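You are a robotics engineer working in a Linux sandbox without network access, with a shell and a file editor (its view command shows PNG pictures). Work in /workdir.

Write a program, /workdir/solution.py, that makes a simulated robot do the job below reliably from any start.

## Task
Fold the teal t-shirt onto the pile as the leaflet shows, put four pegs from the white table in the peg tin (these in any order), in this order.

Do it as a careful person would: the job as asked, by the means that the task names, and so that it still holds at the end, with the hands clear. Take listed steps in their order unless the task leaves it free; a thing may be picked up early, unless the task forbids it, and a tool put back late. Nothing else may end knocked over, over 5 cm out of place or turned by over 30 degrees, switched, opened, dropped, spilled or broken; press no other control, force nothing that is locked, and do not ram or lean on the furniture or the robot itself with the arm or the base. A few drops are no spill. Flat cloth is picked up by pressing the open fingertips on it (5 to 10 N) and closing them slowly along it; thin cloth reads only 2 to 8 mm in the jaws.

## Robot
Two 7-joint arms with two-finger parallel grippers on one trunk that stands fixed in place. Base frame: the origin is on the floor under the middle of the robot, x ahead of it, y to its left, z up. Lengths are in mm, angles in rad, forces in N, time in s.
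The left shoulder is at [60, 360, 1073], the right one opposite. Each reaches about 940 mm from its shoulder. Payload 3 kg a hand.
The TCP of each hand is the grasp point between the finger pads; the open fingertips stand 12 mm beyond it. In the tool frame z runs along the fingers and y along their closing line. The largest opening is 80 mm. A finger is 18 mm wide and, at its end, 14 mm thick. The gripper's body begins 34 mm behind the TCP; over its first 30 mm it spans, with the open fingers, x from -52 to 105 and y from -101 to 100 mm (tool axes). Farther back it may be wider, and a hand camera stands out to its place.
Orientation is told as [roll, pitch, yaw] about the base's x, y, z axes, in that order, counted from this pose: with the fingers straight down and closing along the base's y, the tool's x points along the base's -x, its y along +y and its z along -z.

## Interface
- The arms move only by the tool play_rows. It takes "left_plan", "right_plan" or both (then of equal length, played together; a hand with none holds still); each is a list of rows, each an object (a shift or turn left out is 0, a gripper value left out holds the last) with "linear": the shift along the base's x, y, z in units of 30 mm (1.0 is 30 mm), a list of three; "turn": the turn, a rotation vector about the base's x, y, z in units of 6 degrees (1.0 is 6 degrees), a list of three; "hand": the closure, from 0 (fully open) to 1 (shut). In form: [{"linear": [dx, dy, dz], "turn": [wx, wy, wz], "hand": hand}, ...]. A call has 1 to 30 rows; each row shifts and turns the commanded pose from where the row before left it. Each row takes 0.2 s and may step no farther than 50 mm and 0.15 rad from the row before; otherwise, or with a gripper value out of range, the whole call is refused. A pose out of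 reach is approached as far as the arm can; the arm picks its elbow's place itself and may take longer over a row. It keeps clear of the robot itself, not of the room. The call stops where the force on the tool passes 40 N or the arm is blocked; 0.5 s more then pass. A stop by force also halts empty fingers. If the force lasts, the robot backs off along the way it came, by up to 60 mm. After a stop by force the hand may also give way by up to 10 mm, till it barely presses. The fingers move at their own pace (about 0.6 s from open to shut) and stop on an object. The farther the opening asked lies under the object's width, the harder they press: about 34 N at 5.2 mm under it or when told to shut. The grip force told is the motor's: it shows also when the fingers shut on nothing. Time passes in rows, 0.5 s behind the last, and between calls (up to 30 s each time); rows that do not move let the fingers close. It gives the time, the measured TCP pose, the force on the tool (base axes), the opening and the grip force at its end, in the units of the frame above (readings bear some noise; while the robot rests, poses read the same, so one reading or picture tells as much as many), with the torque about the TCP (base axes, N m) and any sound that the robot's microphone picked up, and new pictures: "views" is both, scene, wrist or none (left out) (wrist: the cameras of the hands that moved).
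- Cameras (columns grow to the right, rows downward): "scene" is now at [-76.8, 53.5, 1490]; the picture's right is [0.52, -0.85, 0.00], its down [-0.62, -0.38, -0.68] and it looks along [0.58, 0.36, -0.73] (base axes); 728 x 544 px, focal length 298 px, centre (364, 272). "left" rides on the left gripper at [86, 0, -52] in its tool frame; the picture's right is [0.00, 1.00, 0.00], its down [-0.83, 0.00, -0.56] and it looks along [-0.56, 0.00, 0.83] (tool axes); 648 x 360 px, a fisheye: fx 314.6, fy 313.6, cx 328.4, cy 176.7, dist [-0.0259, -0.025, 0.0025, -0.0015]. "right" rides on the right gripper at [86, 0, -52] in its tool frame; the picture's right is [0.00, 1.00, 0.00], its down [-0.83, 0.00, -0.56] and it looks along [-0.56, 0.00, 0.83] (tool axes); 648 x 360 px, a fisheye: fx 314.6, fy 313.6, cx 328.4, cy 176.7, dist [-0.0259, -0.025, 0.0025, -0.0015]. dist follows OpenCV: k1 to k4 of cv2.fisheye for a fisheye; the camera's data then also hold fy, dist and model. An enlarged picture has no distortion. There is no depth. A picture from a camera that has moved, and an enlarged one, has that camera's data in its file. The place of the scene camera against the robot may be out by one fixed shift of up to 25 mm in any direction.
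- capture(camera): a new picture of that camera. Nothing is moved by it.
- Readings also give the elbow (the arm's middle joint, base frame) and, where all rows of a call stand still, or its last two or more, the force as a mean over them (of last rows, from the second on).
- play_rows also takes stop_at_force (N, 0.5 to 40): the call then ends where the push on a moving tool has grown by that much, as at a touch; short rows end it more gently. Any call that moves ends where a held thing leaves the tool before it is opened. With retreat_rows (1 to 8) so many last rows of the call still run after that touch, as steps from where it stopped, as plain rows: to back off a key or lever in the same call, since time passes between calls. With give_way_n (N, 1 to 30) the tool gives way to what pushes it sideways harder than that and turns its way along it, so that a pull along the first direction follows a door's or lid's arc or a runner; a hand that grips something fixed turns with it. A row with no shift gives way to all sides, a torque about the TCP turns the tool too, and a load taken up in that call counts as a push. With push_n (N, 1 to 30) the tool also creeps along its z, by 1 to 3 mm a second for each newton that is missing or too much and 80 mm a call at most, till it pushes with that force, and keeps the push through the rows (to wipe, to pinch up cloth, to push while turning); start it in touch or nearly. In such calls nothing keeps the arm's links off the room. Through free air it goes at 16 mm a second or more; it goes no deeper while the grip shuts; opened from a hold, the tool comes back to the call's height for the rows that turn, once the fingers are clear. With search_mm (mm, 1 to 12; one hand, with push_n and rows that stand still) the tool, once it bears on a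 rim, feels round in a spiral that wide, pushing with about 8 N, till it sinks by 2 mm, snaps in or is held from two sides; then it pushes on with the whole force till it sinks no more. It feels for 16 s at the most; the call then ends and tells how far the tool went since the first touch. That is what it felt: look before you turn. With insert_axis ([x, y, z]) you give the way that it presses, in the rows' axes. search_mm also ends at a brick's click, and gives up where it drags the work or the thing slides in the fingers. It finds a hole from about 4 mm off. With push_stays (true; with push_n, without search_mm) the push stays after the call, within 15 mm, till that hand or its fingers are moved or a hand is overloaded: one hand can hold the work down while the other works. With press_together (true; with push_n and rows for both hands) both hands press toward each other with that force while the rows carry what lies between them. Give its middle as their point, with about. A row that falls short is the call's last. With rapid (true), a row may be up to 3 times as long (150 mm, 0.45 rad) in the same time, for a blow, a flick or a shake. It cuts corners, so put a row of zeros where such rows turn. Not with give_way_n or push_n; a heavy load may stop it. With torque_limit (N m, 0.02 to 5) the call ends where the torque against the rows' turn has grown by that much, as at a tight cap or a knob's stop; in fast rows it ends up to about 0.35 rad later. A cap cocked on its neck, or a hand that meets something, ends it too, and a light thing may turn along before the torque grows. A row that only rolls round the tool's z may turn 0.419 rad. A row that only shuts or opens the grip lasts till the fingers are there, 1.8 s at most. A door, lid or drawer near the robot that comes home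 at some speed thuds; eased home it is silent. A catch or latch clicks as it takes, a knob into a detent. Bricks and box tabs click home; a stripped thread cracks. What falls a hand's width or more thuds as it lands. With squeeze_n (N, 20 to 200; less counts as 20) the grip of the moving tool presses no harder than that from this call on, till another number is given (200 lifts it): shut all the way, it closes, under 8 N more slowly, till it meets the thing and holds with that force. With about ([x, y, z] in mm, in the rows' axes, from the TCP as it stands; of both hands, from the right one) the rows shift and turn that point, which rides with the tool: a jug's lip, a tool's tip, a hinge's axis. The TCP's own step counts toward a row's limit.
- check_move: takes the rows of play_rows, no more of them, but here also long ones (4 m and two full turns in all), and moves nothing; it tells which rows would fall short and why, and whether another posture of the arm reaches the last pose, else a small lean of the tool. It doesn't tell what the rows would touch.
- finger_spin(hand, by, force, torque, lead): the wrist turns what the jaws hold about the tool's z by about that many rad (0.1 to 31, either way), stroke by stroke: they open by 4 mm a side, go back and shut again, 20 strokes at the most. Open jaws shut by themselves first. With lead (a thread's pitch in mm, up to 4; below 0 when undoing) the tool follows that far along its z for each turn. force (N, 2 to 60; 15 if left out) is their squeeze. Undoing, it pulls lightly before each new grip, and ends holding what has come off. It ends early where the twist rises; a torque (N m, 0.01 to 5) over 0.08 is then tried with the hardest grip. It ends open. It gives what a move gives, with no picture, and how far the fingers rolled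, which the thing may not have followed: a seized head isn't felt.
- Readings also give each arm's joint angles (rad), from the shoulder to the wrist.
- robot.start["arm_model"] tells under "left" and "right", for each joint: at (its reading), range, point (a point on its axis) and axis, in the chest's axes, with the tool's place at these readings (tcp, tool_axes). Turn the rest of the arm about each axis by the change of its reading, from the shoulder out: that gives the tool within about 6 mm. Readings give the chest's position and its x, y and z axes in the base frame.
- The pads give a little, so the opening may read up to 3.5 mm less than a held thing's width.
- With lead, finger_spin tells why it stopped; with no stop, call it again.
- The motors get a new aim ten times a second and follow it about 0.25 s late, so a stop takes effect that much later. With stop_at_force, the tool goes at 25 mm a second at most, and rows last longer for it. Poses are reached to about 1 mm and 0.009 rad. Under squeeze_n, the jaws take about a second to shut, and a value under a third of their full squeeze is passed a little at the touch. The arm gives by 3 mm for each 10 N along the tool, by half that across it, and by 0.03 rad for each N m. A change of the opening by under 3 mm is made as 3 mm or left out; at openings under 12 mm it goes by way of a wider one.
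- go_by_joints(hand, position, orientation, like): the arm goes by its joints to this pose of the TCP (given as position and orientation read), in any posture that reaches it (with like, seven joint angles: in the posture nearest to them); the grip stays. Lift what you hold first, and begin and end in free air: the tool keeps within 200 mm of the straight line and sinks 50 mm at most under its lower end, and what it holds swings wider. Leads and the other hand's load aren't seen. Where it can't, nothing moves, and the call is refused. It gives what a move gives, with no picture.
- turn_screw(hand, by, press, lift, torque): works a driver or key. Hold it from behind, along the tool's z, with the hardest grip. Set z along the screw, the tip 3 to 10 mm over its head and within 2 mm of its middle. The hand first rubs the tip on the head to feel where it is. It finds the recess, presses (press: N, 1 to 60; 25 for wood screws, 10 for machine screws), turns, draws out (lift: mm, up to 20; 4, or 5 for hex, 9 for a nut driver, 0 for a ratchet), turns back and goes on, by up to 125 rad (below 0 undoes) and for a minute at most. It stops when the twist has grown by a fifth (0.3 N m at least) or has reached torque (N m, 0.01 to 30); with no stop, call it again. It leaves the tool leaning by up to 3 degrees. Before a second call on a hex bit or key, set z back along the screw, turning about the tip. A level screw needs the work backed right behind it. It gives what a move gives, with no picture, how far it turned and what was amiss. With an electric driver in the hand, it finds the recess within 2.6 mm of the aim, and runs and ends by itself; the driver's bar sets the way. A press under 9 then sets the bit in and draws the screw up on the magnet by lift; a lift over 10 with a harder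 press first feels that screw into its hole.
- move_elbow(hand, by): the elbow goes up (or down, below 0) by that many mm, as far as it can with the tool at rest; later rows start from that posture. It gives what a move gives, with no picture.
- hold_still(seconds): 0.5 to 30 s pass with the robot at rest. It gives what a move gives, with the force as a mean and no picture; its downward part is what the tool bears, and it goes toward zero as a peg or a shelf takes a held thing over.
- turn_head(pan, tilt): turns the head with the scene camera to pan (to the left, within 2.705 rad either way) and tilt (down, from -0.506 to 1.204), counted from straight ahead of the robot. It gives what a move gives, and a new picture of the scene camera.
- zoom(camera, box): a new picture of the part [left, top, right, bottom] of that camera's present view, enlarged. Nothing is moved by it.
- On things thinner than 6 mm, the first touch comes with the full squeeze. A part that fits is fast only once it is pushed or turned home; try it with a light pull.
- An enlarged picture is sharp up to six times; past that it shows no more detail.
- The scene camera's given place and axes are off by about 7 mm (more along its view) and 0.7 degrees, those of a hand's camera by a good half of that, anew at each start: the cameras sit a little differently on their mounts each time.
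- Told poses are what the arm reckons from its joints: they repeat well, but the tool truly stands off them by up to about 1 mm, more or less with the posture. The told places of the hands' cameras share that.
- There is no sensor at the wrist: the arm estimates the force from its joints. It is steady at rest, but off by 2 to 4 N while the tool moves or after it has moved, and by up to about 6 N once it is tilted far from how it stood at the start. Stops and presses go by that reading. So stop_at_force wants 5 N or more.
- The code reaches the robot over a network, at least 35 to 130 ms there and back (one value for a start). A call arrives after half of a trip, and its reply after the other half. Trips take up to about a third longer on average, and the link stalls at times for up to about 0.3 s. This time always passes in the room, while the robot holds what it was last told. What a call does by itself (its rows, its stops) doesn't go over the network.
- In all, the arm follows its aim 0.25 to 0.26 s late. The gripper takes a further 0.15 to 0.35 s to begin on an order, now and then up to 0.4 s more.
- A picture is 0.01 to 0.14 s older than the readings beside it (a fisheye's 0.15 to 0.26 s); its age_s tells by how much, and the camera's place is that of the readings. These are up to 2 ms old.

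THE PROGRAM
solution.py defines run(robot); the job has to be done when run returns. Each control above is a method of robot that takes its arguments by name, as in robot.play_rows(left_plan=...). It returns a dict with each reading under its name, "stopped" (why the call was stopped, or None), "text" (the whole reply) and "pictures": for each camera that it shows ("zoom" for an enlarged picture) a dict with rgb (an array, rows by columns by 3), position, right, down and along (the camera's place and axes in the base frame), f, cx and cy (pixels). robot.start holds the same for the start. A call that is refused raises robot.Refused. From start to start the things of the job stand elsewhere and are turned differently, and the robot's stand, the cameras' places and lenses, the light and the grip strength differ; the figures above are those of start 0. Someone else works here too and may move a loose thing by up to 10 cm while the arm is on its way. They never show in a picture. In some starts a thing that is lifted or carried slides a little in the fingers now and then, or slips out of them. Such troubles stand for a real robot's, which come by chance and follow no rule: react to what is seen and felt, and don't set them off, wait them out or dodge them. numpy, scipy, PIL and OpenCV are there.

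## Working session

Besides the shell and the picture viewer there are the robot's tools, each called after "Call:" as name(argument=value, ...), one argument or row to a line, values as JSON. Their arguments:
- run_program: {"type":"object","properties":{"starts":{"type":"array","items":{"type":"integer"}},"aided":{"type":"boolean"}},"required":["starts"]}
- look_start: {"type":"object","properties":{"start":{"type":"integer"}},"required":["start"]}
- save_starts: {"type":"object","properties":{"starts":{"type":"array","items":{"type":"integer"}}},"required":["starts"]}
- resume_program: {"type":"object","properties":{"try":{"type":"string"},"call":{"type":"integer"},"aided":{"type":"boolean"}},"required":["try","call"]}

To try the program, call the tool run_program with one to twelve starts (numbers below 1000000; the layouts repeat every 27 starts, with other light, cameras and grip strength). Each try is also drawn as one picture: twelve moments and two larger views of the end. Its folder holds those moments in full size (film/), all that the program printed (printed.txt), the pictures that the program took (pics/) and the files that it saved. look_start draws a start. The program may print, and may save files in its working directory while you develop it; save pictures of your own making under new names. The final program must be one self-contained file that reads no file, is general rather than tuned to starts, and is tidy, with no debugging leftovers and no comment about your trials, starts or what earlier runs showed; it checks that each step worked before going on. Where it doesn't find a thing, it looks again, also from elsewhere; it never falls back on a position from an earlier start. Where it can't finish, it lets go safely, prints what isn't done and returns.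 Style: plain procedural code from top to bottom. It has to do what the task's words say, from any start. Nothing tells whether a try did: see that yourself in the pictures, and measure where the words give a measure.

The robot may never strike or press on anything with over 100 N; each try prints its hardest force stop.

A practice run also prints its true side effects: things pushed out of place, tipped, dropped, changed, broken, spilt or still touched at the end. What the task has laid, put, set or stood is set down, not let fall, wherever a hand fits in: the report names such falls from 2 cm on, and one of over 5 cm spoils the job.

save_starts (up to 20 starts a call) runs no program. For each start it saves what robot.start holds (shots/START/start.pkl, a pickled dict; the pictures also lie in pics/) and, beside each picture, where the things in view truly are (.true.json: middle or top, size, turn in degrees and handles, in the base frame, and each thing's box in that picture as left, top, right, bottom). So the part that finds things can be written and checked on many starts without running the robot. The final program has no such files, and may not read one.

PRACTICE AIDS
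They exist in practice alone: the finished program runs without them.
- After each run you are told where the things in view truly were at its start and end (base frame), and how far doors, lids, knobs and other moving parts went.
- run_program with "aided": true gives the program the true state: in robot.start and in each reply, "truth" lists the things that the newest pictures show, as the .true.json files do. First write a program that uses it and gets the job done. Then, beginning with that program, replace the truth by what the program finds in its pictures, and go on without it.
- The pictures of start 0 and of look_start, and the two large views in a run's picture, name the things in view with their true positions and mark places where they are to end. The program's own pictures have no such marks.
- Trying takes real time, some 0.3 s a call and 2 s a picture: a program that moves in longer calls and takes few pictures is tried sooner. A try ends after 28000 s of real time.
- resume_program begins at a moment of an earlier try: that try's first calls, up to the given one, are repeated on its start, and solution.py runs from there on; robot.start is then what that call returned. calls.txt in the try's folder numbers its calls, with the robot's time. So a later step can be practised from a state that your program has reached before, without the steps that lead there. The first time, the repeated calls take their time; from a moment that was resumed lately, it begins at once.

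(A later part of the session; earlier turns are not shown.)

```bash
cd /workdir/src; cat 70_shirt.py 75_spread.py 99_dev.py
```

```text
# ---------------------------------------------------------------- seeing the shirt

def shirt_mask(picture, z=TABLE + 3):
    """The part of the table's map that the shirt covers; what hangs over the edge is counted as if it lay flat."""
    over = np.maximum(0, (state["edge"] - MAP) @ state["inward"] - 10) * (picture["camera"] == "scene")
    seen = colours(picture, MAP + 0.6 * over[..., None] * state["inward"], z - 0.85 * over)
    teal = opened(seen["teal"] & ~state["leaflet"] & ~on_table(MAP, 620), 1)
    flower = gap_to(closed(opened(seen["cream"], 2) & on_table(MAP) & (gap_to(teal) < 40), 14)) < 6
    parts = blobs(closed(teal | flower, 1), 300)
    parts = [part for part in parts if np.count_nonzero(part & teal) > 0.5 * np.count_nonzero(part)]
    state["peg_gap"] = gap_to(opened(seen["brown"], 1) & usable(MAP) & (gap_to(flower) > 10))
    state["flower"] = flower
    return ndimage.binary_fill_holes(parts[0]) if parts else np.zeros_like(teal)


def look_at_shirt(hands=HANDS):
    """The shirt's mask from the scene camera, with these hands out of the way; else it is sought from above."""
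    park(*hands)
    rough = MAP[shirt_mask(photo("scene"))]
    if not len(rough) and hands == HANDS:
        rough = np.concatenate([MAP[shirt_mask(picture)] for picture in views_from_above()])
    if len(rough):
        mask = shirt_mask(scene_photo((rough.min(0) + rough.max(0)) / 2, np.ptp(rough, axis=0).max() / 2 + 50))
        if mask.any():
            return mask
    raise GiveUp("the shirt is not in view")


def laid(shape, points):
    """Where points of the shirt's pattern lie for a shape: [x, y, collar's direction]."""
    return shape[:2] + (np.asarray(points, float) - [225, 0]) @ [heading(shape[2]), heading(shape[2] + 90)]


def fit_flat(mask):
    """The flat shape with its collar toward the robot that holds the mask, and the share of it that is bare."""
    middle = MAP[mask].mean(0)
    xy = grid(middle, 330, 2)
    seen, top = on_map(mask, xy), on_table(xy, -10)

    def misfit(shape):
        corners = ((xy[0, 0] - laid(shape, SHIRT))[:, ::-1] * 8).astype(np.int32)
        pattern = cv2.fillPoly(np.zeros(seen.shape, np.uint8), [corners], 1, shift=4) > 0
        return np.sum(top * ((pattern & ~seen) + 2 * (seen & ~pattern))) / np.count_nonzero(pattern)

    start = np.r_[middle, 180]
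    fit = minimize(misfit, start, method="Nelder-Mead", options={"initial_simplex": start + np.eye(4, 3) * 8})
    return fit.x, fit.fun


def straight_hem(mask):
    """The corners, each with its outward direction, of the nearest square end that is as wide as the hem."""
    outline = max(cv2.findContours(opened(mask, 3).astype(np.uint8), cv2.RETR_EXTERNAL, cv2.CHAIN_APPROX_NONE)[0], key=len)
    columns, rows = cv2.approxPolyDP(outline, 6 / MAP_STEP, True)[:, 0].T
    inside = [(along, depth) for along in range(-125, 126, 25) for depth in (18, 50, 90)]
    outside = [(along, -26) for along in range(-150, 151, 25)] + [(along, depth) for along in (-185, 185) for depth in (0, 45, 90)]
    found = []
    for a in MAP[rows, columns]:
        for b in MAP[rows, columns]:
            axes = np.array([unit(b - a), leftward(unit(b - a))])
            if (275 < distance(a, b) < 335 and on_map(mask, (a + b) / 2 + inside @ axes).all()
                    and not on_map(mask, (a + b) / 2 + outside @ axes).any()):
                found.append((a[0] + b[0] - 4 * distance(a, b), [(a, unit([-1, -1] @ axes)), (b, unit([1, -1] @ axes))]))
    return min(found, key=lambda end: end[0])[1] if found else None


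def in_pattern(shape, mask):
    """The mask's points counted from the flat shape's hem toward its collar, and from its middle line."""
    return (MAP[mask] - shape[:2]) @ np.array([heading(shape[2]), heading(shape[2] + 90)]).T + [225, 0]


def best_bite(hand, mask, near, outward, yaw, window, inset):
    """The place near a corner, farthest in its outward direction, at which both fingertips come down on cloth."""
    xy = grid(near, window, 2.0).reshape(-1, 2)
    fits = (np.linalg.norm(xy - near, axis=1) < window) & (on_map(state["peg_gap"], xy) > 32) & on_table(xy, 12)
    fits &= in_reach(hand, xy, 280, 845) & ~within(xy, state["tin"], TIN, 28) & ~within(xy, state["pile"], PILE, 28)
    for offset in np.array([(0, 0), (1, 0), (-1, 0), (0, 1), (0, -1)]) * inset:
        fits &= on_map(mask, xy + offset @ [heading(yaw), heading(yaw + 90)])
    return xy[fits][np.argmax(xy[fits] @ outward)] if fits.any() else None


def flower_shows(x, y, z):
    """Whether the flower faces the robot on the shirt that hangs by its hem from this place."""
    patch = grid([z - 300, y], 70, 2.0)
    picture = scene_photo([x, y], 220, z - 280)
    seen = colours(picture, np.stack([np.full(patch.shape[:2], x), patch[..., 1]], -1), patch[..., 0])
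    return np.mean(seen["cream"] | seen["brown"] | seen["red"]) > 0.06


def free_tips(mask):
    """Of a shirt laid out by two corners: the tip that hung lowest and the corner farther from it, with their outward directions."""
    points = MAP[opened(mask, 4)]
    if len(points) * MAP_STEP ** 2 < 70000:
        return None
    held = np.array([points[np.argmax(points @ heading(way))] for way in (50, -50)])
    lengths = np.linalg.norm(points[:, None] - held, axis=2)
    tip = points[np.argmax(lengths.sum(1))]
    corner = max(held, key=lambda place: distance(place, tip))
    if not on_table(tip, -10):
        return None
    return [(tip, unit(unit(tip - held[0]) + unit(tip - held[1]))), (corner, unit(corner - points.mean(0)))]

# ---------------------------------------------------------------- taking hold of cloth

def holds_cloth(hand):
    return state["opening"][hand] == 0 and 0.8 < reading(hand, "opening") < 12


def pinch(bites, opening=28):
    """Press the open fingertips on the cloth at these poses, shut them and lift a little."""
    def above(height, jaws=np.nan):
        return {hand: [np.r_[pose[:2], pose[2] + height, pose[3:6], jaws]] for hand, pose in bites.items()}

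    bites = {hand: with_reach(hand, pose) for hand, pose in bites.items()}
    move({hand: above(70, opening)[hand] + above(32)[hand] for hand in bites})
    if move(above(0), step=6, stop_at_force=25):
        set_jaws(bites, 0, squeeze_n=200)
    move(above(15), step=15)
    return all(holds_cloth(hand) for hand in bites)


def let_go(*hands, opening=32):
    """Open the hands where they are and lift them."""
    set_jaws(hands, opening)
    move({hand: [raised(hand, 880)] for hand in hands}, step=35)


def take_corner(hand, corner, outward, yaw, inset=9, window=90):
    """Find a corner of the shirt again with the hand's camera, and pinch it that far inside its edge."""
    far, ahead = not reaches(hand, corner), unit(corner - SHOULDER[hand])
    yaw = easy_yaw(hand, corner, bearing(ahead) if far or on_map(state["leaflet_gap"], corner) < 45 < abs(wrap(yaw)) else yaw, 360)
    for again in range(3):
        move({hand: [raised(hand, 880), at(corner - 70 * far * ahead, 880, yaw, opening=28)]})
        corner = best_bite(hand, shirt_mask(photo(hand)), corner, outward, yaw, window, (11 + 4 * again, inset + 2 * again))
        if corner is None:
            return False
        if pinch({hand: at(corner, TABLE + TIP - min(again, 1), yaw)}, max(inset, 11) + 13 + 3 * again):
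            return True
        let_go(hand)
    return False


def take_pair(corners, inset):
    """Pinch two corners, each given with its outward direction: the left one with the left hand.
    A corner out of its hand's reach is only drawn nearer."""
    corners = dict(zip(HANDS, sorted(corners, key=lambda corner: -corner[0][1])))
    for hand, (corner, outward) in corners.items():
        if not reaches(hand, corner - (10 + 3 * inset) * outward, 22):
            nearer = HANDS[int(corner[1] < 0)]
            if take_corner(nearer, corner, outward, bearing(-outward), window=130):
                goal = state["hem"] + [-220, 120 * SIDE[hand]]
                move({nearer: [raised(nearer, 800), at(goal, 800), at(goal, 775)]}, step=30)
            return False
    first, second = sorted(HANDS, key=lambda hand: corners[hand][0][0])
    return take_in_turn(first, corners[first], second, corners[second], inset)


def take_in_turn(first, near, second, far, inset, slack=0):
    """Pinch the nearer corner, draw it aside if it is in the other arm's way, and pinch the farther one, which turns after it."""
    line = near[0] - far[0]
    if not take_corner(first, *near, bearing(-line), inset):
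        return False
    aside = 90 * SIDE[first] + np.clip(wrap(bearing(line) - 90 * SIDE[first]), -55, 55)
    turn = wrap(aside - bearing(line))
    if abs(turn) > 3:
        place = far[0] + (np.linalg.norm(line) + slack - 30) * heading(aside)
        move({first: [at(place, TABLE + 45, easy_yaw(first, place, aside + 180, 360))]}, step=25)
    corner, outward = far[0] + abs(turn) / 2 * heading(aside), heading(bearing(far[1]) + 0.9 * turn)
    return take_corner(second, corner, outward, aside, inset) and holds_cloth(first)


# ---------------------------------------------------------------- spreading the shirt

def choose_work_place():
    """Find where the spread shirt's hem can lie: clear of the other things, within reach of both hands,
    and so far out that the shoulders lie on the table."""
    things = within(MAP, state["tin"], TIN) | within(MAP, state["pile"], PILE, 8)
    state["clear"] = gap_to(things | (state["leaflet_gap"] < 8))
    options = [(edge_at(y) + depth, y) for depth in range(200, 451, 5) for y in range(-200, 201, 10)]
    options = np.array([place for place in options if both_reach(np.add(place, [-12, 0]), 10, 40)])
    if abs(bearing(state["inward"])) > 12 or not len(options):
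        raise GiveUp("no part of the table is within reach of both hands")
    room, (x, y) = on_map(state["clear"], options[:, None] - SHIRT).min(1), options.T
    strain = np.maximum(0, np.hypot(x - 60, np.abs(y) + 300) - 805)
    score = 3 * np.minimum(room, 18) + 0.2 * np.minimum(room, 45) + 0.5 * np.minimum(x - edge_at(y), 400) + 0.1 * x
    state["hem"] = options[np.argmax(score - 0.3 * strain - 0.04 * np.abs(y))]


def work_area():
    return (np.abs(MAP[..., 1] - state["hem"][1]) < 330) & (MAP[..., 0] < state["hem"][0] + 100)


def pair(x, z, width, way=90.0, y=None):
    """The two hands' poses on a line through the work place, the left hand toward that direction."""
    middle = np.array([x, state["hem"][1] if y is None else y])
    return {hand: at(middle + SIDE[hand] * width / 2 * heading(way), z, way - 90 - 90 * SIDE[hand]) for hand in HANDS}


def move_pair(waypoints, step):
    """Take both hands through these pairs of poses. Tells whether they got there and still hold the shirt."""
    arrived = move({hand: [poses[hand] for poses in waypoints] for hand in HANDS}, step)
    return arrived and all(holds_cloth(hand) for hand in HANDS)


def trail(hand):
    """Lift the shirt clear of the table by one hand, and lay it out in a line toward that hand's side."""
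    side, y = SIDE[hand], state["hem"][1]
    lanes = edge_at(y) + np.arange(150, 40, -10)
    line = np.stack([np.zeros(12), np.linspace(y - 260, y + 260, 12)], -1)
    x = max(lanes, key=lambda lane: min(90, on_map(state["clear"], line + [lane, 0]).min()))
    start = pose_now(hand)
    move({hand: [raised(hand, 1000), at((start[:2] + [x, y]) / 2, 1300, -90 * side)]}, step=40)
    other = HANDS[hand == "left"]
    if holds_cloth(hand):
        move({hand: [at([x, y + 330 * side], 1300)]}, step=35)
        clear_pegs(work_area(), [other])
        move({hand: [at([x, y - 230 * side], 1300), at([x, y + 270 * side], 815)]}, step=35)
    return holds_cloth(hand)


def take_ends(mask):
    """Get two ends of a crumpled shirt: a tip of it, and then the tip that trails farthest behind that one."""
    points = MAP[mask]
    hands = [hand for hand in HANDS if in_reach(hand, points.mean(0), 270, 740)]
    hand = hands[state["steps"].count("ends") // 3 % len(hands)] if hands else HANDS[int(points[:, 1].mean() < 0)]
    other = HANDS[hand == "left"]
    outward = heading((160 - 55 * (len(state["steps"]) - 1)) * SIDE[hand])
    tip = best_bite(hand, mask, points.mean(0), outward, bearing(-outward), 300, (11, 16))
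    if tip is None or not take_corner(hand, tip, outward, bearing(-outward), 16) or not trail(hand):
        return False
    points = MAP[look_at_shirt([other]) & on_table(MAP) & in_reach(other, MAP, 280, 860)]
    if not len(points):
        return False
    offsets = points - pose_now(hand)[:2]
    farthest = np.argmax(np.linalg.norm(offsets, axis=1))
    outward = unit(offsets[farthest])
    return take_corner(other, points[farthest], outward, bearing(-outward), 16) and holds_cloth(hand)


def hang(z, widest):
    """Lift the shirt by both hands and draw it taut between them. Gives their distance, or None if it is lost."""
    width = min(distance(pose_now("left"), pose_now("right")) - 10, widest)
    x = edge_at(state["hem"][1]) + 120
    if not move_pair([{hand: raised(hand, 800) for hand in HANDS}, pair(x + 40, 950, width), pair(x, z, width)], 35):
        return None
    slack = reading("right", "ft_force")[1] - reading("left", "ft_force")[1]
    while width < widest:
        width = min(width + 20, widest)
        if not move_pair([pair(x, z, width)], 10):
            return None
        if reading("right", "ft_force")[1] - reading("left", "ft_force")[1] > slack + 8:
            return width - 15
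    return width


def lay(length, width):
    """Draw the hanging shirt over the table's edge, so that it comes to lie flat, and let it go."""
    edge, (x, y) = edge_at(state["hem"][1]), state["hem"]
    last = width
    while last > 290 and on_map(state["clear"], [[x, y + last / 2], [x, y - last / 2]]).min() < 25:
        last -= 10
    top = TABLE + length
    held = move_pair([pair(edge - 35, top + 10, width), pair(edge - 40, top - 140, width), pair(edge + 15, top - 190, width),
                      pair(edge + 0.38 * (x - edge), (top + TABLE) / 2 - 35, width), pair(x - 140, 870, width),
                      pair(x - 25, 803, last), pair(x - 15, 785, last)], 25)
    if held:
        let_go(*HANDS)
    return held


def swap_hands(width):
    """Lay the hem down pointing away from the robot and take it again the other way round."""
    edge = edge_at(state["hem"][1])
    length = min(width, 775 - edge - 45)
    x, way = min(edge + 200, 775 - length / 2), 75 + length / 3
    y = next(y for y in np.arange(state["hem"][1] + 150, -400, -10) if reaches("right", [x + length / 2, y], 18))
    if not move_pair([pair(x, 1250, length, way - 40, y - 300), pair(x, 900, length, way - 20, y - 130),
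                      pair(x, 775, length, way, y)], 30):
        return False
    near, far = (pose_now(hand)[:2] + [0, 15] for hand in HANDS)
    let_go(*HANDS)
    park(*HANDS)
    return take_in_turn("right", (near, heading(way - 45)), "left", (far, heading(way - 135)), HEM_BITE, width - length)


def spread_by_hem():
    """With both hem corners in the hands, lay the shirt face down with its collar toward the robot."""
    width = hang(1200, 315)
    if width and flower_shows(*(pose_now("left")[:3] + pose_now("right")[:3]) / 2):
        width = hang(1200, 315) if swap_hands(width) else None
    return bool(width) and lay(450, width)


def put_down():
    """Lower whatever the hands still hold onto the work place and let it go."""
    for hand in HANDS:
        if holds_cloth(hand) and "hem" in state:
            place = [edge_at(state["hem"][1]) + 180, state["hem"][1] + 150 * SIDE[hand]]
            move({hand: [at(place, max(pose_now(hand)[2], 820)), at(place, 820)]}, step=35)
        if state["opening"][hand] == 0:
            let_go(hand)
        park(hand)


def draw_onto_table(corners):
    """Press the fingertips on each corner that lies at the table's edge or over it, and slide it farther in.
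    Tells whether there was one."""
    drawn = False
    for hand, (corner, outward) in zip(HANDS, sorted(corners, key=lambda corner: -corner[0][1])):
        if not on_table(corner, 7):
            start = corner - 50 * outward
            start[0] = max(start[0], edge_at(start[1]) + 25)
            end = start + [edge_at(corner[1]) + 35 - corner[0], 0]
            move({hand: [raised(hand, 880), at(start, 880, easy_yaw(hand, start, 0), opening=28), at(start, TABLE + 30)]})
            move({hand: [at(start, TABLE + TIP + 1)]}, step=6, stop_at_force=25)
            move({hand: [at(end, TABLE + TIP + 1), at(end, TABLE + 40)]}, step=10)
            park(hand)
            drawn = True
    return drawn


def spread():
    """Take the next step toward an open shirt, but no step three times running.
    Tells whether the shirt has been laid out by its hem."""
    mask, steps = look_at_shirt(), state["steps"]
    hem = straight_hem(mask) if steps[-2:] != ["hem"] * 2 else None
    if hem and draw_onto_table(hem):
        note(mask, 0, 'drawn', pts=[c[0] + [i, j] for c in hem for i in (-3, 0, 3) for j in (-3, 0, 3)])
        mask = look_at_shirt()
        hem = straight_hem(mask)
    tips = free_tips(mask) if not hem and steps[-2:] != ["tips"] * 2 else None
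    steps.append("hem" if hem else "tips" if tips else "ends")
    note(mask, 0, steps[-1], pts=[c[0] + [i, j] for c in hem or tips or [] for i in (-3, 0, 3) for j in (-3, 0, 3)])
    if hem:
        if take_pair(hem, HEM_BITE) and spread_by_hem():
            return True
    elif take_pair(tips, 9) if tips else take_ends(mask):
        width = hang(1100, 520)
        if width:
            lay(335, width)
    put_down()
    return False

import time as _time, pickle as _pickle
_t0=_time.time()
def log(*a):
    with open('log.txt','a') as f: print(f"[{state['readings']['time']:.0f}s {_time.time()-_t0:.0f}r]",*[np.round(x,1).tolist() if isinstance(x,(np.ndarray,float)) else x for x in a],file=f)
_call=call
def call(control,**a):
    r=_call(control,**a); state['n']=state.get('n',0)+1
    bad=[k for k in r if 'out of reach' in k]
    if control in('play_rows',):
        hs=[h for h in HANDS if h+'_plan' in a]
        log('#%d'%state['n'],*[f"{h[0]} {np.round(pose_now(h)[:6]).astype(int).tolist()} F{r[h+'_ft_force']} o{r[h+'_opening']} g{r[h+'_grasp_force']}"+(" J%s"%np.round(r[h+'_joint angles'],1).tolist() if bad or abs(r[h+'_joint angles'][2])>0.6 else "") for h in hs],(r['stopped'] or '')[:110],*[k[:30]+str(r[k])[:150] for k in bad])
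    return r
def truth(name):
    return [t for t in state['readings'].get('truth',[]) if t['name']==name]
_sp=scene_photo
def scene_photo(*a):
    state['last']=_sp(*a); return state['last']
def note(mask,*a,pts=None,z=743.,centre=None,half=330):
    t=truth('teal t-shirt'); t={k:t[0].get(k) for k in('own_corners','corners','neck','top_z')} if t else None
    state['k']=state.get('k',0)+1; log('NOTE',state['k'],*a,t)
    _pickle.dump(dict(mask=np.packbits(mask),a=a,t=t,edge=state['edge'],hem=state.get('hem'),n=state['n']),open('note%02d.pkl'%state['k'],'wb'))
    k=half/300; xy=grid([state['edge'][0]+220,state['hem'][1]] if centre is None else centre,half,k); im=top_view(state['last'],xy,z).copy()
    if pts is None and len(a) and np.shape(a[0])==(3,): pts=laid(a[0],SHIRT)
    for q in ([] if pts is None else pts): cv2.circle(im,tuple(((xy[0,0]-q)/k)[::-1].astype(int).tolist()),1,(255,0,0),-1)
    cv2.putText(im,' '.join('%.2f'%x if isinstance(x,float) else str(x)[:22] for x in a[1:]),(2,30),0,0.9,(255,255,0),2)
    cv2.imwrite('note%02d.jpg'%state['k'],im[...,::-1])
def dump(name='state.pkl'):
    _pickle.dump({k:v for k,v in state.items() if k not in('robot','readings','last','photo','views')},open(name,'wb')); log('DUMP',name,state['n'])
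IDS={109400642: 0, 104040621: 1, 107899949: 2, 107840547: 3, 104160389: 4, 102760661: 5, 106380316: 6, 103700939: 7, 107760340: 8, 101130925: 9, 101260904: 10, 102540187: 11, 102110407: 12, 109020159: 13, 108270344: 14, 107120305: 15, 101279964: 16, 109130986: 17, 107430252: 18, 105580085: 19, 103810908: 20, 106140023: 21, 106550617: 22, 106950227: 23, 104980164: 24, 100860626: 25, 100530762: 26}
def ident(robot):
    return IDS.get(int(round(robot.start["right_position"][2]*10))*10000+int(round(robot.start["left_position"][2]*10))%10000,-1)
def hemline(shape,mask):
    p=in_pattern(shape,mask); return np.array([p[np.abs(p[:,1]-v)<8,0].min(initial=99) for v in(-135,-70,0,70,135)]).astype(int)
_ph=photo
def photo(*a):
    state['photo']=_ph(*a); return state['photo']
def note_pile(shirt):
    state['k']=state.get('k',0)+1; im=np.maximum(state['views'][1],state['views'][-1]).astype(np.uint8)
    scene_photo(state['pile']['middle'],170,790); t=truth('teal t-shirt'); y=truth('folded yellow t-shirt')
    ax=np.array([heading(state['pile']['angle']),heading(state['pile']['angle']+90)]).T
    rel=lambda P:[np.r_[(np.array(p[:2])-state['pile']['middle'])@ax,p[2]].round().astype(int).tolist() for p in P]
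    if t: log('TRUE',state['k'],'corners',rel(t[0]['corners']),'own',rel(t[0]['own_corners']),'neck',rel([t[0]['neck']]),t[0]['top_z'],'yellow',rel([q['centre'] for q in y]),[round(wrap(q['yaw']+90-state['pile']['angle'],180)) for q in y])
    _pickle.dump(dict(shirt=np.packbits(shirt),t=t,y=y,pile=state['pile']),open('pile%02d.pkl'%state['k'],'wb'))
    cv2.rectangle(im,(105,86),(295,314),(255,0,0),1); cv2.imwrite('note%02d.jpg'%state['k'],im[30:-30,30:-30,::-1])
    note(np.zeros(1,bool),centre=state['pile']['middle'],half=170,z=795.)
def after(step):
    log('AFTER',step.__name__,'hem',state.get('hem'),'edge',state['edge'],'home',state['home']['middle'],state['home']['angle'],'pile',state['pile']['middle'],state['pile']['angle'])
    if step is shirt_onto_pile and 'hem' in state:
        scene_photo(state['pile']['middle'],170,790); note(np.zeros(1,bool),centre=state['pile']['middle'],half=170,z=795.); dump()


def hanging():
    p=(pose_now('left')+pose_now('right'))/2; pic=scene_photo(p,190,p[2]-120); state['k']=state.get('k',0)+1
    t=truth('teal t-shirt'); log('HANG',state['k'],t[0]['own_corners'] if t else None)
    cv2.imwrite('note%02d.jpg'%state['k'],cv2.resize(pic['rgb'],(600,600))[...,::-1])
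def snap(tag='',half=200,z=800.,centre=None):
    pic=scene_photo(state['pile']['middle'] if centre is None else centre,half,z); state['k']=state.get('k',0)+1
    t=truth('teal t-shirt'); ax=np.array([heading(state['pile']['angle']),heading(state['pile']['angle']+90)]).T
    rel=lambda P:[np.r_[(np.array(p[:2])-state['pile']['middle'])@ax,p[2]-782].round().astype(int).tolist() for p in P]
    if t: log('SNAP',state['k'],tag,'corners',rel(t[0]['corners']),'own',rel(t[0]['own_corners']),'neck',rel([t[0]['neck']]),t[0]['top_z']-782)
    im=pic['rgb']; im=cv2.resize(im,(600,600*im.shape[0]//im.shape[1])).copy(); cv2.putText(im,tag,(2,30),0,0.9,(255,255,0),2)
    cv2.imwrite('note%02d.jpg'%state['k'],im[...,::-1])
```

```bash
cd /workdir; ls runs | tail -14; for s in 56 63 73 62 66; do echo == $s; grep -n -B3 -A3 "passed its limit" runs/054_start$s/log.txt | cut -c1-220 | head -60; grep PILE runs/054_start$s/log.txt | grep -v ONPILE | cut -c1-200; done
```

```text
052_start33
053_start33
054_start55
054_start56
054_start57
054_start60
054_start62
054_start63
054_start66
054_start68
054_start73
054_start76
054_start77
054_start79
== 56
302-[710s 2653r] PILE 270 [522.7, -389.3] -19.0 []
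303-[713s 2655r] #395 r [390, -343, 820, -19, 0, 0] F[0.8, 1.0, 0.7] o79.6 g0.1 
304-[716s 2658r] #396 r [390, -344, 757, -19, 0, 0] F[1.5, -1.0, -1.0] o79.6 g0.0 
305:[722s 2665r] #397 r [604, -351, 757, -28, 0, 0] F[1.1, 0.0, 1.1] o79.6 g0.0 stopped in row 26 (right hand): the force on the tool passed its limit at 40 N (the readings are from after th
306-[724s 2666r] #398 r [587, -341, 900, -28, 0, 0] F[1.4, -1.1, 0.3] o79.6 g0.1 
307-[726s 2668r] #399 r [390, -600, 1100, 0, 0, 0] F[2.6, -2.2, 0.5] o79.6 g0.2 
308-[726s 2669r] PILE 0 [690.0, -427.2] -26.0 []
--
553-[1299s 4516r] PILE 270 [519.6, -383.6] -15.0 []
554-[1302s 4519r] #706 r [369, -343, 820, -15, 5, -6] F[0.3, -0.8, 1.2] o79.8 g0.1 J[-1.4, -0.1, 1.6, 3.0, 0.3, 0.0, 0.2] 
555-[1305s 4521r] #707 r [369, -343, 764, -15, 6, -6] F[0.1, -1.4, 1.4] o79.8 g0.0 J[-2.6, -0.3, 2.7, 3.0, -0.0, -0.2, 0.5] 
556:[1307s 4537r] #708 r [447, -350, 762, -18, 11, -7] F[0.2, -1.3, 0.8] o79.8 g0.0 J[-2.6, -0.4, 2.7, 2.8, -0.1, -0.2, 0.5] stopped in row 10 (right hand): the force on the tool passed its limit at 40 N (the readings ar
557-[1310s 4541r] #709 r [421, -334, 900, -18, 0, 0] F[1.4, -1.0, 0.7] o79.8 g0.0 J[-0.7, -0.3, 0.9, 2.8, 0.5, 0.6, 0.0] 
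558-[1312s 4542r] #710 r [389, -600, 1101, 0, 0, 0] F[1.8, -0.2, 1.6] o79.8 g0.1 
559-[1314s 4544r] PILE 0 [565.1, -393.5] -15.0 []
560-[1317s 4548r] #713 r [414, -353, 821, -15, 9, -5] F[1.5, -1.0, 1.9] o79.8 g0.0 
561-[1320s 4550r] #714 r [415, -354, 762, -15, 9, -5] F[0.0, 0.8, 2.1] o79.8 g0.1 
562:[1323s 4574r] #715 r [536, -356, 759, -22, 17, -8] F[1.0, -1.0, 1.4] o79.8 g0.1 stopped in row 15 (right hand): the force on the tool passed its limit at 40 N (the readings are from after th
563-[1326s 4577r] #716 r [509, -340, 899, -22, 0, 0] F[0.5, -1.7, 2.0] o79.8 g0.1 J[-1.0, 0.0, 1.0, 2.6, -0.0, 0.6, 0.5] 
564-[1328s 4579r] #717 r [390, -600, 1101, 0, 0, 0] F[2.5, -1.0, 0.9] o79.8 g0.0 
565-[1330s 4581r] PILE 0 [649.2, -414.1] -17.0 []
[586s 2320r] PILE 180 [520.3, -305.6] -13.0 []
[602s 2333r] PILE 90 [520.7, -286.5] -6.0 []
[710s 2653r] PILE 270 [522.7, -389.3] -19.0 []
[726s 2669r] PILE 0 [690.0, -427.2] -26.0 []
[739s 2680r] PILE 90 [724.6, -389.7] -29.0 []
[753s 2693r] PILE 0 [778.2, -418.5] -32.0 []
[1196s 4156r] PILE 180 [520.0, -304.7] -9.0 []
[1210s 4170r] PILE 90 [521.4, -289.1] -8.0 []
[1299s 4516r] PILE 270 [519.6, -383.6] -15.0 []
[1314s 4544r] PILE 0 [565.1, -393.5] -15.0 []
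[1330s 4581r] PILE 0 [649.2, -414.1] -17.0 []
[1343s 4604r] PILE 90 [658.5, -378.0] -15.0 []
[1358s 4660r] PILE 0 [780.4, -424.6] -27.0 []
== 63
306-[749s 2370r] PILE 90 [546.1, -458.5] -15.0 []
307-[753s 2372r] #410 r [395, -418, 820, -15, 7, -3] F[1.5, 0.3, 3.8] o80.1 g0.1 
308-[756s 2374r] #411 r [396, -418, 764, -15, 7, -3] F[0.0, -0.4, 1.8] o80.1 g0.1 
309:[758s 2384r] #412 r [444, -431, 764, -17, 11, -4] F[-0.4, -1.5, 2.6] o80.1 g0.0 stopped in row 7 (right hand): the force on the tool passed its limit at 40 N (the readings are from after the
310-[760s 2389r] #413 r [417, -419, 900, -17, 0, 0] F[0.0, -0.2, 0.0] o80.1 g0.0 
311-[763s 2391r] #414 r [389, -600, 1099, 0, 0, 0] F[-0.7, 0.6, -0.3] o80.1 g0.0 
312-[763s 2392r] PILE 0 [559.5, -459.5] -13.0 []
313-[766s 2394r] #416 r [408, -424, 820, -13, 8, -3] F[-0.6, -0.9, 1.1] o80.1 g0.1 
314-[769s 2396r] #417 r [407, -425, 764, -13, 8, -2] F[0.6, 2.6, 3.5] o80.1 g0.1 
315:[771s 2407r] #418 r [459, -436, 763, -15, 12, -4] F[-0.4, -1.9, -0.1] o80.1 g0.0 stopped in row 8 (right hand): the force on the tool passed its limit at 40 N (the readings are from after the
316-[773s 2411r] #419 r [431, -423, 901, -15, 0, 0] F[0.0, 0.0, 0.1] o80.1 g0.0 
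317-[775s 2412r] #420 r [390, -600, 1099, 0, 0, 0] F[0.8, 0.0, -1.6] o80.1 g0.0 
318-[777s 2415r] PILE 0 [575.7, -460.3] -11.0 []
319-[780s 2417r] #423 r [422, -430, 821, -11, 9, -2] F[1.0, -0.3, 2.0] o80.1 g0.1 
320-[783s 2419r] #424 r [422, -431, 762, -11, 9, -2] F[-0.5, -2.5, 0.7] o80.1 g0.0 
321:[785s 2430r] #425 r [472, -440, 763, -13, 13, -3] F[-2.7, -0.2, -1.6] o80.1 g0.0 stopped in row 8 (right hand): the force on the tool passed its limit at 40 N (the readings are from after the
322-[787s 2434r] #426 r [443, -429, 900, -13, 0, 0] F[0.0, -0.1, 0.4] o80.1 g0.0 
323-[790s 2436r] #427 r [391, -599, 1100, 0, 0, 0] F[-0.4, 0.0, -0.2] o80.1 g0.1 
324-[790s 2437r] PILE 0 [589.7, -460.6] -9.0 []
325-[792s 2439r] #429 r [436, -436, 820, -9, 11, -1] F[-0.1, -1.7, 0.7] o80.1 g0.0 
326-[796s 2441r] #430 r [436, -436, 761, -9, 11, -1] F[-1.0, 0.9, 2.4] o80.1 g0.1 
327:[797s 2451r] #431 r [486, -446, 762, -11, 14, -3] F[-1.2, 0.3, 3.5] o80.1 g0.0 stopped in row 7 (right hand): the force on the tool passed its limit at 40 N (the readings are from after the
328-[799s 2454r] #432 r [458, -433, 900, -11, 0, 0] F[1.6, -1.3, -1.5] o80.1 g0.0 
329-[801s 2456r] #433 r [390, -600, 1099, 0, 0, 0] F[1.3, -1.0, 0.6] o80.1 g0.0 
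330-[803s 2458r] PILE 0 [604.8, -460.4] -7.0 []
[609s 2013r] PILE 180 [498.6, -411.2] 10.0 []
[627s 2028r] PILE 90 [496.1, -320.3] 5.0 []
[642s 2041r] PILE 0 [518.0, -318.3] 4.0 []
[735s 2340r] PILE 270 [530.6, -511.2] -20.0 []
[749s 2370r] PILE 90 [546.1, -458.5] -15.0 []
[763s 2392r] PILE 0 [559.5, -459.5] -13.0 []
[777s 2415r] PILE 0 [575.7, -460.3] -11.0 []
[790s 2437r] PILE 0 [589.7, -460.6] -9.0 []
[803s 2458r] PILE 0 [604.8, -460.4] -7.0 []
[822s 2486r] PILE 270 [607.7, -506.9] -6.0 []
[839s 2527r] PILE 0 [724.2, -527.6] -10.0 []
== 73
202-[477s 1688r] MISFIT 71.8
203-[481s 1692r] #279 r [367, -247, 820, -12, 10, -8] F[-2.0, -1.2, 1.3] o80.0 g0.1 J[-1.2, -0.2, 1.8, 3.0, 0.0, 0.0, 0.7] 
204-[484s 1694r] #280 r [368, -247, 762, -12, 10, -8] F[-0.9, 0.8, 1.2] o80.0 g0.1 J[-2.0, -0.4, 2.5, 2.9, -0.1, -0.2, 0.8] 
205:[486s 1715r] #281 r [442, -246, 759, -15, 14, -7] F[-0.4, 0.0, -0.3] o80.0 g0.0 J[-2.2, -0.5, 2.6, 2.8, -0.1, -0.2, 0.9] stopped in row 10 (right hand): the force on the tool passed its limit at 40 N (the readings ar
206-[489s 1721r] #282 r [417, -230, 900, -15, 0, 0] F[0.6, -0.3, -1.4] o80.0 g0.1 J[-0.5, -0.3, 1.0, 2.8, 0.4, 0.6, 0.3] 
207-[492s 1723r] #283 r [389, -600, 1100, 0, 0, 0] F[-0.9, 0.3, -0.6] o80.0 g0.0 
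208-[492s 1724r] PILE 0 [560.7, -285.3] -12.0 []
[383s 1381r] PILE 180 [549.7, -223.7] -9.0 []
[398s 1395r] PILE 180 [524.8, -225.8] -7.0 []
[413s 1408r] PILE 270 [516.0, -278.7] -14.0 []
[492s 1724r] PILE 0 [560.7, -285.3] -12.0 []
[517s 1806r] PILE 0 [727.0, -329.6] -24.0 []
[532s 1843r] PILE 90 [749.4, -282.9] -29.0 []
== 62
[518s 1840r] PILE 180 [778.9, -535.1] -28.0 []
[533s 1854r] PILE 180 [778.3, -535.7] -28.0 []
[548s 1866r] PILE 180 [778.9, -535.9] -28.0 []
[563s 1880r] PILE 180 [779.4, -535.4] -28.0 []
[577s 1891r] PILE 180 [780.1, -535.6] -28.0 []
[592s 1904r] PILE 180 [780.7, -535.9] -28.0 []
[607s 1917r] PILE 180 [781.1, -536.2] -28.0 []
[622s 1929r] PILE 180 [781.8, -536.4] -28.0 []
[637s 1941r] PILE 180 [783.5, -537.1] -28.0 []
[651s 1953r] PILE 180 [785.2, -537.5] -28.0 []
[1264s 3976r] PILE 180 [786.3, -537.9] -27.0 []
[1278s 3992r] PILE 180 [786.6, -538.4] -27.0 []
[1292s 4005r] PILE 180 [787.0, -538.7] -27.0 []
[1307s 4020r] PILE 180 [787.2, -538.3] -27.0 []
[1321s 4033r] PILE 180 [787.3, -538.3] -27.0 []
[1336s 4049r] PILE 180 [787.1, -539.0] -27.0 []
[1350s 4066r] PILE 180 [787.8, -538.9] -27.0 []
[1367s 4083r] PILE 180 [788.2, -538.9] -27.0 []
[1382s 4100r] PILE 180 [788.8, -539.3] -27.0 []
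[1397s 4119r] PILE 180 [789.0, -539.2] -27.0 []
== 66
```

```bash
cd /workdir; grep -h "PILE" runs/051*/log.txt runs/052*/log.txt runs/053*/log.txt| grep -v ONPILE | cut -c1-200 | head -50; for s in 63 56 73 55 57 68 79; do grep -i -A12 "side effects" runs/054_start$s/printed.txt | head -8; done; ls runs/054_start63 | head -30
```

```text
[590s 2327r] PILE 180 [515.5, -322.1] -7.0 [([515.0, -323.0, 771.0], -99.0)]
[675s 2694r] PILE 270 [526.1, -381.1] -3.0 [([522.0, -376.0, 771.0], -99.0), ([527.0, -391.0, 750.0], -101.0)]
[692s 2726r] PILE 0 [535.4, -379.0] 0.0 [([531.0, -374.0, 771.0], -97.0), ([536.0, -387.0, 750.0], -98.0)]
[710s 2789r] PILE 0 [674.3, -394.7] -6.0 []
[1761s 6741r] PILE 180 [593.5, -462.9] 7.0 [([594.0, -459.0, 771.0], -84.0), ([605.0, -464.0, 750.0], -86.0)]
[1779s 6759r] PILE 90 [594.4, -249.7] 9.0 []
[1793s 6768r] PILE 0 [608.1, -249.4] 9.0 []
[1884s 7031r] PILE 270 [631.4, -470.2] -14.0 [([625.0, -466.0, 771.0], -104.0), ([627.0, -476.0, 750.0], -106.0)]
[1896s 7043r] PILE 0 [631.0, -470.3] -14.0 [([625.0, -466.0, 771.0], -104.0), ([627.0, -476.0, 750.0], -106.0)]
[1908s 7057r] PILE 0 [630.9, -470.4] -14.0 [([625.0, -466.0, 771.0], -104.0), ([627.0, -476.0, 750.0], -106.0)]
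[1920s 7069r] PILE 0 [630.9, -470.3] -14.0 [([625.0, -466.0, 771.0], -104.0), ([627.0, -476.0, 750.0], -106.0)]
[1933s 7086r] PILE 0 [631.6, -470.5] -14.0 [([626.0, -466.0, 771.0], -103.0), ([627.0, -476.0, 750.0], -106.0)]
[1946s 7106r] PILE 0 [631.9, -470.4] -14.0 [([626.0, -466.0, 771.0], -103.0), ([628.0, -476.0, 750.0], -105.0)]
[1960s 7122r] PILE 0 [632.4, -470.0] -14.0 [([626.0, -466.0, 771.0], -103.0), ([628.0, -476.0, 750.0], -105.0)]
[1972s 7135r] PILE 0 [632.2, -470.5] -14.0 [([626.0, -466.0, 771.0], -103.0), ([628.0, -476.0, 750.0], -105.0)]
[1985s 7154r] PILE 0 [639.1, -472.0] -11.0 [([633.0, -467.0, 771.0], -101.0), ([635.0, -479.0, 750.0], -103.0)]
[1998s 7168r] PILE 0 [638.9, -471.7] -11.0 [([633.0, -467.0, 771.0], -101.0), ([635.0, -479.0, 750.0], -103.0)]
[362s 1380r] PILE 180 [535.0, -357.1] 8.0 [([536.0, -354.0, 771.0], -82.0), ([547.0, -358.0, 750.0], -85.0)]
[377s 1399r] PILE 90 [529.9, -327.4] 9.0 []
[461s 1848r] PILE 270 [563.5, -427.8] 4.0 [([559.0, -419.0, 771.0], -90.0), ([568.0, -425.0, 750.0], -90.0)]
[481s 1943r] PILE 0 [725.3, -416.7] 4.0 []
[496s 1985r] PILE 90 [721.0, -397.0] 6.0 []
[398s 1369r] PILE 180 [656.9, -514.5] 29.0 [([655.0, -510.0, 771.0], -60.0)]
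[414s 1394r] PILE 90 [584.0, -375.1] 31.0 [([583.0, -371.0, 771.0], -58.0)]
[504s 1925r] PILE 270 [676.8, -520.6] 27.0 [([670.0, -506.0, 771.0], -64.0)]
[516s 1967r] PILE 0 [713.3, -498.9] 29.0 []
[622s 2757r] PILE 180 [617.1, -246.8] -90.0 []
[655s 2802r] PILE 180 [615.7, -148.3] 21.0 []
[672s 2822r] PILE 0 [660.6, -121.9] 18.0 []
[791s 3271r] PILE 270 [723.3, -337.1] -16.0 []
[807s 3287r] PILE 0 [768.7, -349.8] -21.0 []
[2394s 8417r] PILE 180 [617.9, -271.5] 87.0 []
[2411s 8427r] PILE 0 [631.1, -169.9] -12.0 []
[2425s 8436r] PILE 90 [630.3, -152.5] -7.0 []
[2440s 8445r] PILE 0 [649.8, -157.1] -3.0 []
[2529s 8661r] PILE 270 [666.4, -336.3] -17.0 []
[2549s 8699r] PILE 0 [758.0, -364.1] -22.0 []
[2564s 8728r] PILE 90 [762.6, -350.2] -22.0 []
[602s 2163r] PILE 90 [571.8, -339.8] 9.0 []
[720s 2665r] PILE 270 [640.4, -518.7] 6.0 [([637.0, -524.0, 771.0], -80.0), ([639.0, -519.0, 750.0], -80.0)]
[1218s 4469r] PILE 90 [575.1, -320.4] 8.0 []
[1232s 4484r] PILE 180 [557.1, -322.6] 8.0 []
[1321s 4768r] PILE 270 [606.6, -528.0] 12.0 [([604.0, -528.0, 771.0], -79.0), ([611.0, -524.0, 750.0], -80.0)]
[1333s 4788r] PILE 0 [628.1, -523.0] 15.0 [([625.0, -523.0, 771.0], -76.0), ([631.0, -519.0, 750.0], -77.0)]
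[354s 1395r] PILE 180 [573.1, -274.0] -2.0 []
[368s 1413r] PILE 90 [569.9, -256.2] 2.0 []
[452s 1861r] PILE 270 [577.0, -270.2] 1.0 []
[331s 1305r] PILE 180 [587.8, -265.8] 0.0 []
[345s 1324r] PILE 270 [587.1, -280.5] -1.0 []
[453s 1990r] PILE 0 [650.6, -271.2] 4.0 []
calls.txt
film
film.png
log.txt
note01.jpg
note01.pkl
note02.jpg
note02.pkl
note03.jpg
note03.pkl
note04.jpg
note04.pkl
note05.jpg
note05.pkl
note06.jpg
note06.pkl
note07.jpg
note07.pkl
note08.jpg
note08.pkl
note09.jpg
note09.pkl
note10.jpg
note10.pkl
note11.jpg
note11.pkl
note12.jpg
note12.pkl
note13.jpg
note13.pkl
```

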